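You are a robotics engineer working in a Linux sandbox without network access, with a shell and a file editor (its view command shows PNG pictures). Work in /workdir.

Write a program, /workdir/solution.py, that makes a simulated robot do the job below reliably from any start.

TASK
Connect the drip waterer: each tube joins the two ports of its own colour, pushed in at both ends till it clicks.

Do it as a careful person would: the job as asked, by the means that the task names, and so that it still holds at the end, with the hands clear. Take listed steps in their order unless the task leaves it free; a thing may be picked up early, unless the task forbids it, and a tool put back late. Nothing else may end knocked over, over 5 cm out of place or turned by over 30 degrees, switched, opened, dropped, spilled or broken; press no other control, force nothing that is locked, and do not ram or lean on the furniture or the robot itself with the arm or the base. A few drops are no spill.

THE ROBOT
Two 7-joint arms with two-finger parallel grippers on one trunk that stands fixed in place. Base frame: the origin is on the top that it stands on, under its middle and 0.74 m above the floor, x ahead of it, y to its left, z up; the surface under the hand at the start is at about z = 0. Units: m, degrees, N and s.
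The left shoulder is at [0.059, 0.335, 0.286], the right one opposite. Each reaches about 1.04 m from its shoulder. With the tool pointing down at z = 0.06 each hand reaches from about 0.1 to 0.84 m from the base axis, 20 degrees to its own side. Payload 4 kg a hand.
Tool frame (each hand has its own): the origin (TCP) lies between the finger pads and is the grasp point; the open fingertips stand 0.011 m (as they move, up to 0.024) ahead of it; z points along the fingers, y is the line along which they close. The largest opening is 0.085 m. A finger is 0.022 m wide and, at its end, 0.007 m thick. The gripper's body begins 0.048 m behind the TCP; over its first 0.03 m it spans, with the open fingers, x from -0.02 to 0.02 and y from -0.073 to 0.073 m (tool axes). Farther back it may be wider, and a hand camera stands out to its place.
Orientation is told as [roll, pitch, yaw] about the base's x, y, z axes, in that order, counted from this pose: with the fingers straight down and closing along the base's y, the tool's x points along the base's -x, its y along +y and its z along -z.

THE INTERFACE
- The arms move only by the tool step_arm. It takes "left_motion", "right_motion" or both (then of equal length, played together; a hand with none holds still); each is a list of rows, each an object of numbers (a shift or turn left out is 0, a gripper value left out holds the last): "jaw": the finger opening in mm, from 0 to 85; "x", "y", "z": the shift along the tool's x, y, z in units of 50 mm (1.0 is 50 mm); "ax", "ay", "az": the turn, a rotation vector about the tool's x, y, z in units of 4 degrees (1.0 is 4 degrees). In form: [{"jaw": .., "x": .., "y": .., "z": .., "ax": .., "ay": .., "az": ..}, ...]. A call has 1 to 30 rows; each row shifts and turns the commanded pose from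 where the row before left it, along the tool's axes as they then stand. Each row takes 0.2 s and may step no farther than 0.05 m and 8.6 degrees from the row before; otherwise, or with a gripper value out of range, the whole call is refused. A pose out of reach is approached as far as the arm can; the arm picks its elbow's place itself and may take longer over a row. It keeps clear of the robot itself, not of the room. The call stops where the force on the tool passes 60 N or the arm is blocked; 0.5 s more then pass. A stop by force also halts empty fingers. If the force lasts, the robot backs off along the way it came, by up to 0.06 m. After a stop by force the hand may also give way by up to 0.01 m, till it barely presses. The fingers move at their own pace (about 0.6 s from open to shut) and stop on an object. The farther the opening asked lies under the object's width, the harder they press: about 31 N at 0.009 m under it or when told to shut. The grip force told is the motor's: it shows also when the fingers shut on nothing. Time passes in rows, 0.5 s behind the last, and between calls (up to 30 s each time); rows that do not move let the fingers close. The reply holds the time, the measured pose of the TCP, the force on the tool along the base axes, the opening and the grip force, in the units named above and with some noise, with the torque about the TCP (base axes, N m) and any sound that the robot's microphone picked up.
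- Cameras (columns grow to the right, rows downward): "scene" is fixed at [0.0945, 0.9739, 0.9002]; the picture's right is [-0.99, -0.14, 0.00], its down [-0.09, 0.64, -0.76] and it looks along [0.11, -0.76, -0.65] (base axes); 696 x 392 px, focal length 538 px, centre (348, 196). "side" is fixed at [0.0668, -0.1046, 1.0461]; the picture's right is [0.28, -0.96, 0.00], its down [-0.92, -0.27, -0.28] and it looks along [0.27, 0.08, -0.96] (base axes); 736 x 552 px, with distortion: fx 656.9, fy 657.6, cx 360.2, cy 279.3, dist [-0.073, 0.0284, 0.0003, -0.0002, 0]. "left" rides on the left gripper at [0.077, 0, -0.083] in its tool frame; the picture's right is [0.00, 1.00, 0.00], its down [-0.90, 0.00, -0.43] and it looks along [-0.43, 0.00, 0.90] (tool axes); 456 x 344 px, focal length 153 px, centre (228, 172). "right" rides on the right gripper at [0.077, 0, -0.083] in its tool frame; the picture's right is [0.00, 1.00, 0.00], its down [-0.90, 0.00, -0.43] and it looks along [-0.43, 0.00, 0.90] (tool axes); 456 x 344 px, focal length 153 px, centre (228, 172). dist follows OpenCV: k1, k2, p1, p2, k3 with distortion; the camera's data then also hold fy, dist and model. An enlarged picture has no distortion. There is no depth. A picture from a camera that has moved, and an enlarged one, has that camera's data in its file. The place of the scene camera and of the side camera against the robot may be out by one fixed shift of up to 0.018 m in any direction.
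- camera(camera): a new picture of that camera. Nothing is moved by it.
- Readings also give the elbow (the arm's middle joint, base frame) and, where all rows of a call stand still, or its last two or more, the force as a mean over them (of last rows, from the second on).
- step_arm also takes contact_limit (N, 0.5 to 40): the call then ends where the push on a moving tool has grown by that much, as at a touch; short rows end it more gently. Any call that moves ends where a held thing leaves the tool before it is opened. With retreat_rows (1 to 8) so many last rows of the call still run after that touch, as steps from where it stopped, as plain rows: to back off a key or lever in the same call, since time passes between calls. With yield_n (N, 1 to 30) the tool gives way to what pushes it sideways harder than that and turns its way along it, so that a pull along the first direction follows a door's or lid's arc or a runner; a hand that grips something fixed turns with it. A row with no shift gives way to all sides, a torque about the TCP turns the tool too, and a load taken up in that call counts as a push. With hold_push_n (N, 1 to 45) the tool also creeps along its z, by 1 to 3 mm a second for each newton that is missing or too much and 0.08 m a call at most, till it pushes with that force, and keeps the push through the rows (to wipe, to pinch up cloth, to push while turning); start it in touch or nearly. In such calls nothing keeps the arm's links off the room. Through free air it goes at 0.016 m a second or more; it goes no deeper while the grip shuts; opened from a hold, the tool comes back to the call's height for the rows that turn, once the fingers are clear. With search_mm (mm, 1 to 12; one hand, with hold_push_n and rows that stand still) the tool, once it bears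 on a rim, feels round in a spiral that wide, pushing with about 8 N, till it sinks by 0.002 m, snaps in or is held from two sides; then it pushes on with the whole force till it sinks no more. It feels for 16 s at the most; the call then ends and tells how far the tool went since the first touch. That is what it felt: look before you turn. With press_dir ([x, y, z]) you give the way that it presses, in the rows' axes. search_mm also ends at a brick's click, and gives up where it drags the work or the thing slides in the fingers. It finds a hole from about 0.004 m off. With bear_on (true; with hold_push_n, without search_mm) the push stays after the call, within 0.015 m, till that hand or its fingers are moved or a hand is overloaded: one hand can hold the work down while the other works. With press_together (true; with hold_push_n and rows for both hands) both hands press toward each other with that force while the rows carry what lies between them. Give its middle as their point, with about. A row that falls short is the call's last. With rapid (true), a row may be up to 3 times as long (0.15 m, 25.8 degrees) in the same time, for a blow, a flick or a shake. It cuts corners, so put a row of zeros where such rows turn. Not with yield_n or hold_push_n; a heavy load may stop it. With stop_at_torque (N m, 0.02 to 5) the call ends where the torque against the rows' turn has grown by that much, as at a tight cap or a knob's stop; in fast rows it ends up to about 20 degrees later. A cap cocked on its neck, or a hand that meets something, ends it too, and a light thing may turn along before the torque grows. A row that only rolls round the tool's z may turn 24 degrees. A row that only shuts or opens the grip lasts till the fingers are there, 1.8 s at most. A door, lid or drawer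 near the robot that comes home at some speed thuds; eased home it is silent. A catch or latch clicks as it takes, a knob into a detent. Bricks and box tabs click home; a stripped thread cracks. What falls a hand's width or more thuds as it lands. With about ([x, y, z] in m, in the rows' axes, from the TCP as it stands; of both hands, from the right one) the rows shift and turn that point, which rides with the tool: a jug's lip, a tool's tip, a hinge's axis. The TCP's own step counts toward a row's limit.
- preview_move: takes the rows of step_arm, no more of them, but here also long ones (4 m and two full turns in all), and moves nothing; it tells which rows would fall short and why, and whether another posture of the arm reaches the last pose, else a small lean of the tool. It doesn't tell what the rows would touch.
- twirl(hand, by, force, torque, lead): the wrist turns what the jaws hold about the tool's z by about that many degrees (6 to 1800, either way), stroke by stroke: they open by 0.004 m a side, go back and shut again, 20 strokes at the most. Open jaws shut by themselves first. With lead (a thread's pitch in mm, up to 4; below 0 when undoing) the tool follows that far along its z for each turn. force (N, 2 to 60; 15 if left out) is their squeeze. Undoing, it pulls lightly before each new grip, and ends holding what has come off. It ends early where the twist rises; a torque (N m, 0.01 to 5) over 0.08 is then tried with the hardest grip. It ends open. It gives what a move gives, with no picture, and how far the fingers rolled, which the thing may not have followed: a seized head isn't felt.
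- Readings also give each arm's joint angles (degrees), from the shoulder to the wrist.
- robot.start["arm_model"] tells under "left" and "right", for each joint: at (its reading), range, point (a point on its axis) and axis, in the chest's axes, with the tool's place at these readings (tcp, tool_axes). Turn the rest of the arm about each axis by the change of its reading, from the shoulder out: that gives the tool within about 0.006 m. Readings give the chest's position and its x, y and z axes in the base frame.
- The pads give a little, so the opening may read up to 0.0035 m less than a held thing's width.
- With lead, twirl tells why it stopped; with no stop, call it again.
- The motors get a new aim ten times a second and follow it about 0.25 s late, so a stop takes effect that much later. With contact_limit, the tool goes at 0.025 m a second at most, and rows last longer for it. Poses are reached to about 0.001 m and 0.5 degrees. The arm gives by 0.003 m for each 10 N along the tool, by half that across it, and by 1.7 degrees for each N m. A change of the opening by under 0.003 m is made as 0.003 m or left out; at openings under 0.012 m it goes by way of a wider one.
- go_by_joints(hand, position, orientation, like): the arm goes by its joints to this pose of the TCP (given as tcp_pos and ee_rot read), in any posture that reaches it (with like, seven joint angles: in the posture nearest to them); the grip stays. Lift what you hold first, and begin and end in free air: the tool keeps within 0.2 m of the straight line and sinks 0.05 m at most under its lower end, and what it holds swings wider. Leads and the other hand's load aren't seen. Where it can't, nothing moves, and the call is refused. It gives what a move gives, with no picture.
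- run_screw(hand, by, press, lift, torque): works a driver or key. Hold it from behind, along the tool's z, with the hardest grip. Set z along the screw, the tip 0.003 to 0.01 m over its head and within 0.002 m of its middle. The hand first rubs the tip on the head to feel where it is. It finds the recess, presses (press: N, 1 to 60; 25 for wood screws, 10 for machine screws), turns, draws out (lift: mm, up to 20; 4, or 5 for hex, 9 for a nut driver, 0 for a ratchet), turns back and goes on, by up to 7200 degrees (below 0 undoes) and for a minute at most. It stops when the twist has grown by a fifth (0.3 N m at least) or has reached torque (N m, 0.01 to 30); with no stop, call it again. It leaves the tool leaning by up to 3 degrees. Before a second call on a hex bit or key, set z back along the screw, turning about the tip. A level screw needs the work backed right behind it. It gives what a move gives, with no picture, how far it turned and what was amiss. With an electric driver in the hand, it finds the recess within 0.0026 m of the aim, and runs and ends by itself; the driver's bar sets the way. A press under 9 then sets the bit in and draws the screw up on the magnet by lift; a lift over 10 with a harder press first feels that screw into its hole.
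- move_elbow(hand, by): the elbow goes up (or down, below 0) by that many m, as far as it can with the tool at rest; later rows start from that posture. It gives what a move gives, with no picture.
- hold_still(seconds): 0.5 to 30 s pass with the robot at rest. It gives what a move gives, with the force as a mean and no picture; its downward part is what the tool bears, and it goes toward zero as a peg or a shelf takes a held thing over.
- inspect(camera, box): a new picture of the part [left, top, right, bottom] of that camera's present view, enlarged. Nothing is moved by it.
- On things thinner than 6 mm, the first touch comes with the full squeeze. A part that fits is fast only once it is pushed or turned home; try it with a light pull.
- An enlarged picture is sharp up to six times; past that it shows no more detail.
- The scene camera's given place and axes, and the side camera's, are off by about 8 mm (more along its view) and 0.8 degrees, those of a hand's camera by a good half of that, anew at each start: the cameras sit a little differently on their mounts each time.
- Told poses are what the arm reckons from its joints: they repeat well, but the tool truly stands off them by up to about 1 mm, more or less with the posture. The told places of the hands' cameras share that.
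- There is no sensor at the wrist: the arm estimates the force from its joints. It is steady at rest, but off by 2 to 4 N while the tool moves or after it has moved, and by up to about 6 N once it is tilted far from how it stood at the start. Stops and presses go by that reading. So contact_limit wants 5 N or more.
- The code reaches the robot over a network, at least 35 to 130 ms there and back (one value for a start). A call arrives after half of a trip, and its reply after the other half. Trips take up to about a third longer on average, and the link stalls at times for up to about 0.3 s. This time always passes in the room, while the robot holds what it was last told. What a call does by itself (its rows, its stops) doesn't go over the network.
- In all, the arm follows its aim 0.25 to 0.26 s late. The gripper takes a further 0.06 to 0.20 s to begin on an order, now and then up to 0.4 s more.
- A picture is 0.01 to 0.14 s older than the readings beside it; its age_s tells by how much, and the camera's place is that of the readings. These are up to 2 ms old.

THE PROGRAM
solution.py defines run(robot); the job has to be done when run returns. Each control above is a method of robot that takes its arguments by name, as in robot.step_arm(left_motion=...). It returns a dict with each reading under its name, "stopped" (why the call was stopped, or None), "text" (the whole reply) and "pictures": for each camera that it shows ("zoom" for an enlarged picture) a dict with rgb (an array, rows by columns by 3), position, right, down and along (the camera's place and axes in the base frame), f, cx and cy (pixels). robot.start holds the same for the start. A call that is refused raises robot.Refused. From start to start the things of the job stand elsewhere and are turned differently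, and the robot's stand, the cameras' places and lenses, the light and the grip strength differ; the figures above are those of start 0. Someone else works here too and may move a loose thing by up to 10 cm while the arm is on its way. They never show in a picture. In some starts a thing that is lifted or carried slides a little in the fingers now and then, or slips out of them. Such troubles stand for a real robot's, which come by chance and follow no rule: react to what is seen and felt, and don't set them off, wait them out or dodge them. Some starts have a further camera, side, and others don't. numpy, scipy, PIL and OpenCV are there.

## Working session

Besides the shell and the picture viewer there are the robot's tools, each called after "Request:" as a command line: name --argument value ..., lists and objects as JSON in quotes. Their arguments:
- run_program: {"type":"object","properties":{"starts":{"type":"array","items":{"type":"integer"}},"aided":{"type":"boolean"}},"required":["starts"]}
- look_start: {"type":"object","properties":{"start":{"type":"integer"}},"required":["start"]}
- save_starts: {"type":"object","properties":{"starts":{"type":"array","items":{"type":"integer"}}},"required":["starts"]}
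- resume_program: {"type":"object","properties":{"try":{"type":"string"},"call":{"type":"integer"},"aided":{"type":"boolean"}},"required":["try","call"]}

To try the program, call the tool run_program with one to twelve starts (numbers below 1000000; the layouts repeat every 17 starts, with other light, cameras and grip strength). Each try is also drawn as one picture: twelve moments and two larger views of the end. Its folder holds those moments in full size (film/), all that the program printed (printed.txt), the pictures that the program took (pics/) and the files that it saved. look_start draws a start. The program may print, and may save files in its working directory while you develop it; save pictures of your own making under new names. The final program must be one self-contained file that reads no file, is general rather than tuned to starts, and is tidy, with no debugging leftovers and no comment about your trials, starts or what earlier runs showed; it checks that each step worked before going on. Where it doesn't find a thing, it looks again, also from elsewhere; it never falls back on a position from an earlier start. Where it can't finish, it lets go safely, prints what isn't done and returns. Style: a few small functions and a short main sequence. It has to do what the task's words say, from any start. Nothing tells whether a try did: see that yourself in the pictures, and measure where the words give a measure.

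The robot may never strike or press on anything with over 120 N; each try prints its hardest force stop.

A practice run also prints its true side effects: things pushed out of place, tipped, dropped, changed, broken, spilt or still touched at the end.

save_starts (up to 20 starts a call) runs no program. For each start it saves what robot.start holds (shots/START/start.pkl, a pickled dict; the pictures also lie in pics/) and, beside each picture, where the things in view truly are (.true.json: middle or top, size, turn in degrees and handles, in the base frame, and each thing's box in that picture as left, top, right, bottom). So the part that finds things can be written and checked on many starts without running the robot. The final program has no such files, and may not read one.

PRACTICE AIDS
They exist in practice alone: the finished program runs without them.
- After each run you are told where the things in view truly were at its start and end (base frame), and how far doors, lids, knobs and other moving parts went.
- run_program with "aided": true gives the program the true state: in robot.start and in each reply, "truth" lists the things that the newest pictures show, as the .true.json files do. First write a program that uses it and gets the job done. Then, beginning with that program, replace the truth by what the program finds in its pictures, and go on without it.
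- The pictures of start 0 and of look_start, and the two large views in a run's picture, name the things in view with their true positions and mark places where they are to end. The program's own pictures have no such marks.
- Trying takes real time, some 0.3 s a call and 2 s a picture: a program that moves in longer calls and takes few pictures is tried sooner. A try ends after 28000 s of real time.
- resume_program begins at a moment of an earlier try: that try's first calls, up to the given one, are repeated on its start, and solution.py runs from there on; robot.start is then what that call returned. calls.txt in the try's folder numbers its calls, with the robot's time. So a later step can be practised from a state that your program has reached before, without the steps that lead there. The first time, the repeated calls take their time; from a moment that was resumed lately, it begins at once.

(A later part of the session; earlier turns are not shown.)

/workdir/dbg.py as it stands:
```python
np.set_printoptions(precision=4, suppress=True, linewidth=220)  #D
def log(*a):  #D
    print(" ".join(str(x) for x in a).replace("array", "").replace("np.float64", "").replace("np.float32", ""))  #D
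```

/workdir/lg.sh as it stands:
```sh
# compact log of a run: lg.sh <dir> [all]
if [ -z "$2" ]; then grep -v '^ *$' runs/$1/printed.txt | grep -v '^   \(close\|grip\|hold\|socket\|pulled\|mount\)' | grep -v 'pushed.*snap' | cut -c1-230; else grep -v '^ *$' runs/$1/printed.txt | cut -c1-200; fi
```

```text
                                                                                                                                                                                                                                                                                                                                                                                                                                                                                                                                                                                                                                                                                                                                                                                                                                                                                                                                                                                                                                                                                                                                                                                                                                                                                                                                                                                                                                                                                                                                                                                                                                                                                                                                                                                                                                                                                                                                                                                                                                                                                                                                                                          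                                                                                                                                                                                                                                                                                                                                                                               
Every tube has clicked home at both ends.

start 95: the program ran to its end; ended at 843 s after 571 calls; force stops 0; side effects: none; picture: runs/025_start95/film.png
truly, at the start (base frame, m): red tube middle [0.254, 0.12, 0.003]; red coupler middle [0.245, 0.399, 0.007], turned 0.0 degrees; red coupler middle [0.263, -0.16, 0.007], turned 0.0 degrees; blue tube middle [0.293, 0.045, 0.003]; blue coupler middle [0.29, 0.295, 0.007], turned -1.0 degrees; blue coupler middle [0.295, -0.204, 0.007], turned -2.0 degrees; green tube middle [0.374, -0.111, 0.004]; green coupler middle [0.43, 0.065, 0.007], turned -19.0 degrees; green coupler middle [0.318, -0.287, 0.007], turned -20.0 degrees; yellow tube middle [0.386, -0.242, 0.004]; yellow coupler middle [0.364, -0.089, 0.008], turned 97.0 degrees; yellow coupler middle [0.407, -0.395, 0.007], turned 6.0 degrees; white tube middle [0.364, 0.156, 0.004]; white coupler middle [0.348, 0.299, 0.007], turned 5.0 degrees; white coupler middle [0.378, 0.012, 0.007], turned 5.0 degrees; water canister middle [0.596, 0.13, 0.083], turned -103.0 degrees
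truly, at the end (base frame, m): red tube middle [0.371, 0.149, 0.018]; red coupler middle [0.47, 0.361, 0.036], turned -116.0 degrees; red coupler middle [0.469, -0.055, 0.036], turned 25.0 degrees; blue tube middle [0.364, 0.133, 0.014]; blue coupler middle [0.476, 0.281, 0.036], turned -111.0 degrees; blue coupler middle [0.469, -0.015, 0.036], turned 122.0 degrees; green tube middle [0.412, -0.214, 0.021]; green coupler middle [0.469, -0.095, 0.036], turned 152.0 degrees; green coupler middle [0.514, -0.311, 0.036], turned -89.0 degrees; yellow tube middle [0.414, -0.201, 0.024]; yellow coupler middle [0.469, -0.135, 0.036], turned -139.0 degrees; yellow coupler middle [0.512, -0.231, 0.036], turned -86.0 degrees; white tube middle [0.401, 0.093, 0.027]; white coupler middle [0.473, 0.158, 0.036], turned -102.0 degrees; white coupler middle [0.469, 0.025, 0.036], turned -31.0 degrees
                                                                                                                                                                                                                                                                                                                                                                                                                                                                                                                                                                                                                                                                                                                                                                                                                                                                                                                                                                                                                                                                                                                                                                                                                                                                                                                                                                                                                                                                                                                                                         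                                                                                                                                                                                                                                                                                                                                                                                                                                                                                                                                                                                                                                                                                                                                                                                                                                                                                                                                                                                                
Every tube has clicked home at both ends.

start 97: the program ran to its end; ended at 1074 s after 762 calls; force stops 0; side effects: none; picture: runs/025_start97/film.png
truly, at the start (base frame, m): red tube middle [0.249, 0.138, 0.004]; red coupler middle [0.246, 0.416, 0.007], turned 4.0 degrees; red coupler middle [0.261, -0.138, 0.007], turned 30.0 degrees; blue tube middle [0.252, -0.029, 0.003]; blue coupler middle [0.287, 0.213, 0.007], turned 1.0 degrees; blue coupler middle [0.215, -0.27, 0.007], turned -2.0 degrees; green tube middle [0.376, -0.071, 0.004]; green coupler middle [0.338, 0.109, 0.007], turned 8.0 degrees; green coupler middle [0.417, -0.251, 0.007], turned 10.0 degrees; yellow tube middle [0.341, -0.188, 0.004]; yellow coupler middle [0.276, -0.05, 0.007], turned 31.0 degrees; yellow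 coupler middle [0.375, -0.338, 0.007], turned 3.0 degrees; white tube middle [0.373, 0.227, 0.004]; white coupler middle [0.349, 0.37, 0.007], turned 8.0 degrees; white coupler middle [0.396, 0.085, 0.007], turned 8.0 degrees; water canister middle [0.578, 0.129, 0.083], turned -103.0 degrees
truly, at the end (base frame, m): red tube middle [0.381, 0.151, 0.016]; red coupler middle [0.49, 0.36, 0.036], turned 116.0 degrees; red coupler middle [0.469, -0.055, 0.036], turned -86.0 degrees; blue tube middle [0.373, 0.131, 0.014]; blue coupler middle [0.493, 0.28, 0.036], turned 96.0 degrees; blue coupler middle [0.469, -0.015, 0.036], turned -90.0 degrees; green tube middle [0.404, -0.217, 0.025]; green coupler middle [0.469, -0.095, 0.036], turned -155.0 degrees; green coupler middle [0.496, -0.326, 0.036], turned -90.0 degrees; yellow tube middle [0.407, -0.203, 0.022]; yellow coupler middle [0.469, -0.135, 0.036], turned -138.0 degrees; yellow coupler middle [0.499, -0.246, 0.036], turned -90.0 degrees; white tube middle [0.392, 0.094, 0.024]; white coupler middle [0.455, 0.158, 0.036], turned -105.0 degrees; white coupler middle [0.469, 0.025, 0.035], turned 89.0 degrees
                                                                                                                                                                                                                                                                                                                                                                                                                                                                                                                                                                                                                                                                                                                                                                                                                                                                                                                                                                                                                                                                                                                                                                                                                                                      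                                                                                                                                                                                                                                                                                                                                                                                                                                                                                                                                                                                                                                                                                                                                                                                                                                                                                                                                                                                                                                                                                                                                                                                                                                                                                                   
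Every tube has clicked home at both ends.

start 101: the program ran to its end; ended at 936 s after 678 calls; force stops 0; side effects: none; picture: runs/025_start101/film.png
truly, at the start (base frame, m): red tube middle [0.241, 0.073, 0.003]; red coupler middle [0.268, 0.351, 0.007], turned -8.0 degrees; red coupler middle [0.194, -0.202, 0.007], turned -8.0 degrees; blue tube middle [0.239, -0.018, 0.006]; blue coupler middle [0.213, 0.23, 0.007], turned 110.0 degrees; blue coupler middle [0.272, -0.264, 0.007], turned 4.0 degrees; green tube middle [0.369, -0.248, 0.004]; green coupler middle [0.333, -0.067, 0.007], turned 10.0 degrees; green coupler middle [0.405, -0.429, 0.007], turned 10.0 degrees; yellow tube middle [0.439, -0.145, 0.004]; yellow coupler middle [0.451, 0.009, 0.007], turned -6.0 degrees; yellow coupler middle [0.426, -0.299, 0.007], turned -6.0 degrees; white tube middle [0.241, 0.11, 0.006]; white coupler middle [0.309, 0.237, 0.007], turned 131.0 degrees; white coupler middle [0.177, -0.018, 0.007], turned -23.0 degrees; silver dragon planter middle [0.657, -0.166, 0.077], turned -83.0 degrees
truly, at the end (base frame, m): red tube middle [0.424, 0.163, 0.013]; red coupler middle [0.555, 0.371, 0.035], turned -95.0 degrees; red coupler middle [0.469, -0.055, 0.036], turned 26.0 degrees; blue tube middle [0.414, 0.136, 0.029]; blue coupler middle [0.563, 0.291, 0.036], turned -139.0 degrees; blue coupler middle [0.469, -0.015, 0.036], turned -5.0 degrees; green tube middle [0.467, -0.213, 0.028]; green coupler middle [0.47, -0.095, 0.036], turned -122.0 degrees; green coupler middle [0.604, -0.272, 0.036], turned -62.0 degrees; yellow tube middle [0.456, -0.205, 0.021]; yellow coupler middle [0.47, -0.135, 0.036], turned -110.0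 degrees; yellow coupler middle [0.568, -0.2, 0.036], turned -60.0 degrees; white tube middle [0.379, 0.08, 0.028]; white coupler middle [0.43, 0.15, 0.036], turned -96.0 degrees; white coupler middle [0.469, 0.025, 0.036], turned 88.0 degrees
                                                                                                                                                                                                                                                                                                                                                                                                                                                                                                                                                                                                                                                                                                                                                                                                                                                                                                                                                                                                                                                                                                                                                                                                                                                                                                                                                                                                                                                                                                                                                                                                                                                                                                                                                                                                                                                                                                                                                                                                                                                                                                                                                                                                                                            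                                                                                                                                                                                                                                                                                                             
Every tube has clicked home at both ends.

start 103: the program ran to its end; ended at 767 s after 525 calls; force stops 0; side effects: none; picture: runs/025_start103/film.png
truly, at the start (base frame, m): red tube middle [0.222, -0.002, 0.003]; red coupler middle [0.22, 0.277, 0.007], turned -2.0 degrees; red coupler middle [0.224, -0.282, 0.007], turned -2.0 degrees; blue tube middle [0.314, 0.079, 0.005]; blue coupler middle [0.286, 0.325, 0.007], turned -9.0 degrees; blue coupler middle [0.412, -0.14, 0.008], turned 134.0 degrees; green tube middle [0.305, -0.12, 0.004]; green coupler middle [0.336, 0.062, 0.007], turned -7.0 degrees; green coupler middle [0.275, -0.302, 0.007], turned -9.0 degrees; yellow tube middle [0.359, -0.189, 0.004]; yellow coupler middle [0.369, -0.035, 0.007], turned -17.0 degrees; yellow coupler middle [0.348, -0.343, 0.007], turned -7.0 degrees; white tube middle [0.368, 0.257, 0.004]; white coupler middle [0.357, 0.401, 0.007], turned 3.0 degrees; white coupler middle [0.378, 0.113, 0.007], turned 3.0 degrees; silver dragon planter middle [0.499, -0.298, 0.077], turned -107.0 degrees
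truly, at the end (base frame, m): red tube middle [0.36, 0.139, 0.017]; red coupler middle [0.461, 0.35, 0.036], turned -80.0 degrees; red coupler middle [0.469, -0.055, 0.036], turned 5.0 degrees; blue tube middle [0.362, 0.116, 0.015]; blue coupler middle [0.477, 0.271, 0.036], turned 104.0 degrees; blue coupler middle [0.469, -0.015, 0.036], turned 89.0 degrees; green tube middle [0.361, -0.194, 0.019]; green coupler middle [0.469, -0.095, 0.036], turned -133.0 degrees; green coupler middle [0.414, -0.314, 0.036], turned -106.0 degrees; yellow tube middle [0.374, -0.178, 0.024]; yellow coupler middle [0.469, -0.135, 0.036], turned -154.0 degrees; yellow coupler middle [0.439, -0.237, 0.036], turned -104.0 degrees; white tube middle [0.394, 0.077, 0.027]; white coupler middle [0.467, 0.143, 0.036], turned -81.0 degrees; white coupler middle [0.469, 0.025, 0.036], turned 89.0 degrees
                                                                                                                                                                                                                                                                                                                                                                                                                                                                                                                                                                                                                                                                                                                                                                                                                                                                                                                                                                                                                                                                                                                                                                                                                                                                                                                                                                                                                                                                                                                                                             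                                                                                                                                                                                                                                                                                                                                                                                                                                                                                                                                                                                                                                                                                                                                                                                                                                                                                                                                                                                            
Every tube has clicked home at both ends.

start 110: the program ran to its end; ended at 805 s after 544 calls; force stops 0; side effects: none; picture: runs/025_start110/film.png
truly, at the start (base frame, m): red tube middle [0.278, 0.136, 0.003]; red coupler middle [0.225, 0.41, 0.007], turned 12.0 degrees; red coupler middle [0.296, -0.142, 0.007], turned -8.0 degrees; blue tube middle [0.262, -0.067, 0.003]; blue coupler middle [0.262, 0.182, 0.007], turned -2.0 degrees; blue coupler middle [0.262, -0.317, 0.007], turned -2.0 degrees; green tube middle [0.381, -0.145, 0.004]; green coupler middle [0.318, 0.028, 0.007], turned 21.0 degrees; green coupler middle [0.445, -0.317, 0.007], turned 22.0 degrees; yellow tube middle [0.365, -0.189, 0.006]; yellow coupler middle [0.408, -0.041, 0.008], turned 68.0 degrees; yellow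 coupler middle [0.348, -0.342, 0.007], turned -7.0 degrees; white tube middle [0.395, 0.09, 0.004]; white coupler middle [0.36, 0.23, 0.007], turned 9.0 degrees; white coupler middle [0.43, -0.051, 0.007], turned 7.0 degrees; silver dragon planter middle [0.575, -0.286, 0.077], turned -93.0 degrees
truly, at the end (base frame, m): red tube middle [0.368, 0.128, 0.015]; red coupler middle [0.482, 0.341, 0.036], turned -70.0 degrees; red coupler middle [0.469, -0.055, 0.036], turned -89.0 degrees; blue tube middle [0.38, 0.123, 0.015]; blue coupler middle [0.514, 0.268, 0.036], turned 115.0 degrees; blue coupler middle [0.469, -0.015, 0.036], turned 69.0 degrees; green tube middle [0.404, -0.214, 0.02]; green coupler middle [0.469, -0.095, 0.036], turned -148.0 degrees; green coupler middle [0.497, -0.322, 0.036], turned -91.0 degrees; yellow tube middle [0.408, -0.201, 0.025]; yellow coupler middle [0.47, -0.135, 0.036], turned -110.0 degrees; yellow coupler middle [0.502, -0.242, 0.036], turned -91.0 degrees; white tube middle [0.399, 0.081, 0.024]; white coupler middle [0.475, 0.142, 0.035], turned -106.0 degrees; white coupler middle [0.469, 0.025, 0.035], turned -58.0 degrees
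                                                                                                                                                                                                                                                                                                                                                                                                                                                                                                                                                                                                                                                                                                                                                                                                                                                                                                                                                                                                                                                                                                                                                                                                                                                                                                                                                                                                                                                                                                                                                                                                                                                                                                                                                                                                                                                                                                                                                                                                                                                                                                                                                                                                                                                                                                                                                                                                                                                                                                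                                                         
Every tube has clicked home at both ends.

start 219: the program ran to its end; ended at 886 s after 617 calls; force stops 0; side effects: none; picture: runs/025_start219/film.png
truly, at the start (base frame, m): red tube middle [0.262, 0.133, 0.005]; red coupler middle [0.296, 0.41, 0.007], turned -9.0 degrees; red coupler middle [0.226, -0.144, 0.007], turned -11.0 degrees; blue tube middle [0.249, -0.068, 0.003]; blue coupler middle [0.209, 0.178, 0.007], turned 5.0 degrees; blue coupler middle [0.278, -0.315, 0.007], turned 8.0 degrees; green tube middle [0.377, -0.2, 0.004]; green coupler middle [0.439, -0.029, 0.007], turned -13.0 degrees; green coupler middle [0.318, -0.372, 0.007], turned -9.0 degrees; yellow tube middle [0.375, -0.187, 0.006]; yellow coupler middle [0.379, -0.032, 0.007], turned -8.0 degrees; yellow coupler middle [0.378, -0.341, 0.007], turned 146.0 degrees; white tube middle [0.354, 0.209, 0.004]; white coupler middle [0.357, 0.354, 0.007], turned -3.0 degrees; white coupler middle [0.35, 0.065, 0.007], turned -3.0 degrees; silver dragon planter middle [0.512, -0.278, 0.077], turned -105.0 degrees
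truly, at the end (base frame, m): red tube middle [0.392, 0.141, 0.017]; red coupler middle [0.525, 0.345, 0.036], turned -76.0 degrees; red coupler middle [0.469, -0.055, 0.036], turned -34.0 degrees; blue tube middle [0.4, 0.123, 0.015]; blue coupler middle [0.548, 0.268, 0.036], turned 109.0 degrees; blue coupler middle [0.469, -0.015, 0.036], turned 46.0 degrees; green tube middle [0.365, -0.188, 0.018]; green coupler middle [0.469, -0.095, 0.036], turned -180.0 degrees; green coupler middle [0.428, -0.297, 0.036], turned -103.0 degrees; yellow tube middle [0.378, -0.173, 0.023]; yellow coupler middle [0.47, -0.135, 0.036], turned 93.0 degrees; yellow coupler middle [0.449, -0.22, 0.036], turned -102.0 degrees; white tube middle [0.397, 0.08, 0.026]; white coupler middle [0.47, 0.148, 0.036], turned -92.0 degrees; white coupler middle [0.469, 0.025, 0.036], turned -10.0 degrees
                                                                                                                                                                                                                                                                                                                                                                                                                                                                                                                                                                                                                                                                                                                                                                                                                                                                                                                                                                                                                                                                                                                                                                                                                                                                                                                                                                                                                                                                                                                                                                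                                                                                                                                                                                                                                                                                                                                                                                                                                                                                                                                                                                                                                                                                                                                                                                                                                                                                                                                                                                         
Every tube has clicked home at both ends.
```

```bash
cd /workdir; sh lg.sh 025_start87 | grep -v '^   \(in\|full\|rest\|no plan\|canister\|left pl\|route\|slid\|nudge opt\|trouble\)\|force on the tool changed\|fly \|^Every' | cut -c1-125; for s in 89 92 95 97 101 103 110 219; do echo "== $s $(grep -c RIM runs/025_start$s/printed.txt) rim, $(grep -c '^shift' runs/025_start$s/printed.txt) shifts"; grep 'Setback\|again\|reseat\|SOMEONE\|pushed.*None\|come out' runs/025_start$s/printed.txt | cut -c1-100; done
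```

```text
   right planter at [  0.5683  -0.2332 -13.1999] was None 
   nudge from [  0.5683  -0.2332 -13.1999] to [ 0.5598 -0.2701  2.8001] [-193.   -7.    0.]
   right planter at [ 0.5602 -0.2697  1.7534] was [  0.5683  -0.2332 -13.1999] 
connect green [ 0.456  -0.2298] to right planter right [-86.  10.   8.]
shift green [ 0.4294 -0.028 ] 83 right [ 0.422  -0.0925] [-97. -10.   0.] 13 0
connect green [ 0.287  -0.1377] to pump left [116.  16.   0.]
connect blue [0.4206 0.2081] to left planter left [88. 16. -8.]
   weak survey ['right planter', 'left planter', 'canister', 'pump'] [('white', ([0.3881, 0.0353]), 112, (0.7)), ('white', ([
connect blue [ 0.4072 -0.1603] to pump right [-88.  16.   0.]
Setback: the coupler does not lie as it seemed to
   weak survey ['right planter', 'left planter', 'canister', 'pump'] [('blue', ([ 0.4076, -0.161 ]), -96, (0.54)), ('blue', (
shift blue [ 0.4051 -0.1598] -88 right [ 0.4051 -0.1598] [-88.  10.   0.] 22 0.0051
     > None pop [ 0.3437 -0.1407  0.1039] [10.3 -8.  -3.2] 482.1
Setback: it slipped out of the fingers
The green tube has come out of the pump.
   right planter at [ 0.5596 -0.2642  1.7741] was [ 0.5602 -0.2697  1.7534] 
shift blue [ 0.4083 -0.1571] -77 right [ 0.4083 -0.1571] [-77.   0.   0.] 22 0.0051
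connect blue [0.34 0.  ] to pump right [-77.  16.   0.] regrip
   caged 10.8 1.9 15 0.87
   again 11.2 0.68
connect green [ 0.3252 -0.0734] to pump left [87. 16.  0.]
connect white [0.3891 0.0276] to pump right [-91.  16.   0.]
   weak survey ['right planter', 'left planter', 'canister', 'pump'] [('yellow', ([ 0.3833, -0.1799]), -82, (0.53)), ('yellow
shift white [0.3635 0.2369] 84 left [0.3608 0.202 ] [89. 10.  0.] 13 0
shift white [0.3396 0.1945] 68 left [0.3396 0.1945] [68.  0.  0.] 22 0.0051
connect white [0.36 0.16] to canister left [68. 28.  0.] regrip
   caged 5.2 -1.1 -11 0.76
   again 4.6 0.51
     > stopped in row 3 (left hand): the held thing left the tool; the commanded pose i None [0.4485 0.1579 0.0459] [-0.4 -0.
   pushed [-11.  -2.   1.] [-0.4 -0.7 -2.2] None
Setback: the white coupler slipped out of the fingers
shift white [0.4691 0.2166] 45 left [0.4691 0.2166] [ 45.  20. -15.] 22 0
connect white [0.4  0.18] to canister left [15. 28.  8.] regrip
   caged 6.2 1.2 -158 0.71
   again 2.6 0.49
   pushed [ 0.   0.1 -2.2] [-13.    0.9   3.5] None
   pushed [-1.3 -0.6  0.3] [-2.1  2.8 -0.5] None
Setback: the white coupler did not click home
   weak survey ['right planter', 'left planter', 'canister', 'pump'] [('white', ([0.3558, 0.2129]), -117, (0.64)), ('yellow',
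connect yellow [ 0.3764 -0.0615] to pump left [92. 16.  0.]
   weak survey ['right planter', 'left planter', 'canister', 'pump'] [('white', ([0.4411, 0.0255]), -14, (0.66)), ('white', (
connect yellow [ 0.3796 -0.3641] to right planter right [-67.  22.  -8.]
   pushed [-2.4  0.1 -2.5] [-4.1 -1.1 -3.4] None
   pushed [-1.5  0.8 -1.6] [-2.5  0.9 -4. ] None
Setback: the yellow coupler did not click home
   weak survey ['right planter', 'left planter', 'canister', 'pump'] [('white', ([0.3534, 0.2113]), -114, (0.58)), ('white', 
connect yellow [ 0.3811 -0.1096] to right planter right [36. 16.  0.]
   again 4.1 0.77
   down [-3.7806 -0.8328  2.4977] [ 2.2 -2.3  3.2]
Setback: the fingers met something on their way down
   weak survey ['right planter', 'left planter', 'canister', 'pump'] [('white', ([0.3536, 0.2121]), -116, (0.56)), ('yellow',
connect yellow [ 0.3871 -0.1053] to right planter left [19. 16.  0.]
   pushed [-4.7 -0.8 -0.2] [-6.5  0.6  1.8] None
   pushed [-5.  -0.9 -0.1] [-5.3  0.7 -0.4] None
Setback: the yellow coupler did not click home
   right planter at [ 0.5645 -0.2617  0.818 ] was [ 0.5596 -0.2642  1.7741] 
   weak survey ['right planter', 'left planter', 'canister', 'pump'] [('white', ([0.3556, 0.2135]), -118, (0.64)), ('white', 
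connect red [0.3441 0.3979] to left planter left [69. 10.  8.]
   weak survey ['right planter', 'canister', 'pump'] [('white', ([0.358, 0.232]), 88, (0.65)), ('white', ([0.3583, 0.232 ]), 
connect red [ 0.2333 -0.1081] to pump right [-98.  22.   0.]
   weak survey ['right planter', 'canister'] [('white', ([0.3555, 0.2382]), -129, (0.54)), ('white', ([0.3529, 0.2362]), -128
shift white [0.3565 0.2314] 83 left [0.3541 0.1866] [93. 10.  0.] 13 0
connect white [0.3817 0.2066] to canister left [61. 28.  0.]
connect yellow [ 0.3876 -0.0992] to right planter left [-0. 16.  0.]
   pushed [-4.8 -1.1 -0.2] [-6.2  0.2  1.2] None
   pushed [-4.  -0.7  0.2] [-5.2  0.3 -1.3] None
Setback: the yellow coupler did not click home
connect yellow [ 0.386  -0.0987] to right planter right [-4. 22.  0.]
   pushed [-3.6 -0.6  2.6] [-1.6  1.5 -1.8] None
   pushed [-3.5 -0.3 -1.3] [-4.  -0.7 -2.4] None
Setback: the yellow coupler did not click home
connect yellow [ 0.3832 -0.1007] to right planter right [ 4. 16.  0.]
== 89 0 rim, 4 shifts
Setback: the fingers met something on their way down
Setback: the coupler has got away from between the fingers
Setback: the coupler has got away from between the fingers
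== 92 0 rim, 4 shifts
Setback: the right arm found no way: it found no way there; nothing moved
== 95 1 rim, 3 shifts
   again -4.8 0.5
Setback: the coupler sits askew in the fingers
== 97 2 rim, 7 shifts
   again 13.6 0.55
   pushed [-10.3   0.6   0.8] [-1.   0.1  2.1] None
Setback: the fingers met something on their way down
Setback: the tube is caught or has slipped out
Setback: the fingers met something on their way down
== 101 0 rim, 2 shifts
   again 7.4 0.73
== 103 1 rim, 1 shifts
== 110 0 rim, 2 shifts
== 219 0 rim, 5 shifts
Setback: the fingers met something on their way down
Setback: the fingers met something on their way down
   again 4.5 0.73
```

```bash
cd /workdir; ls; cat build.sh; wc -l p1.py p2.py p3.py dbg.py solution.py
```

```text
build.sh
core.py
core2.py
dbg.py
ed.py
lg.sh
lib0.py
main_t.py
mont.py
p1.py
p2.py
p3.py
pics
runs
shots
sm.sh
solution.py
start0
t_16.py
t_a.py
t_cal.py
t_cal2.py
t_cast.py
t_col.py
t_cont.py
t_corner.py
t_crowd.py
t_dim.py
t_hold.py
t_hold2.py
t_hop.py
t_lay.py
t_leaf.py
t_map.py
t_mirror.py
t_open.py
t_pano.py
t_pics.py
t_pl.py
t_plan.py
t_push.py
t_reach.py
t_relay.py
t_rim.py
t_ring.py
t_state.py
t_stress.py
t_sur.py
t_svc.py
t_top.py
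t_wb.py
tmp
tools_geo.py
tools_io.py
tools_kin.py
tools_montage.py
tools_run.py
cat p1.py dbg.py p2.py p3.py > solution.py
   484 p1.py
   166 p2.py
   619 p3.py
     3 dbg.py
  1272 solution.py
  2544 total
```

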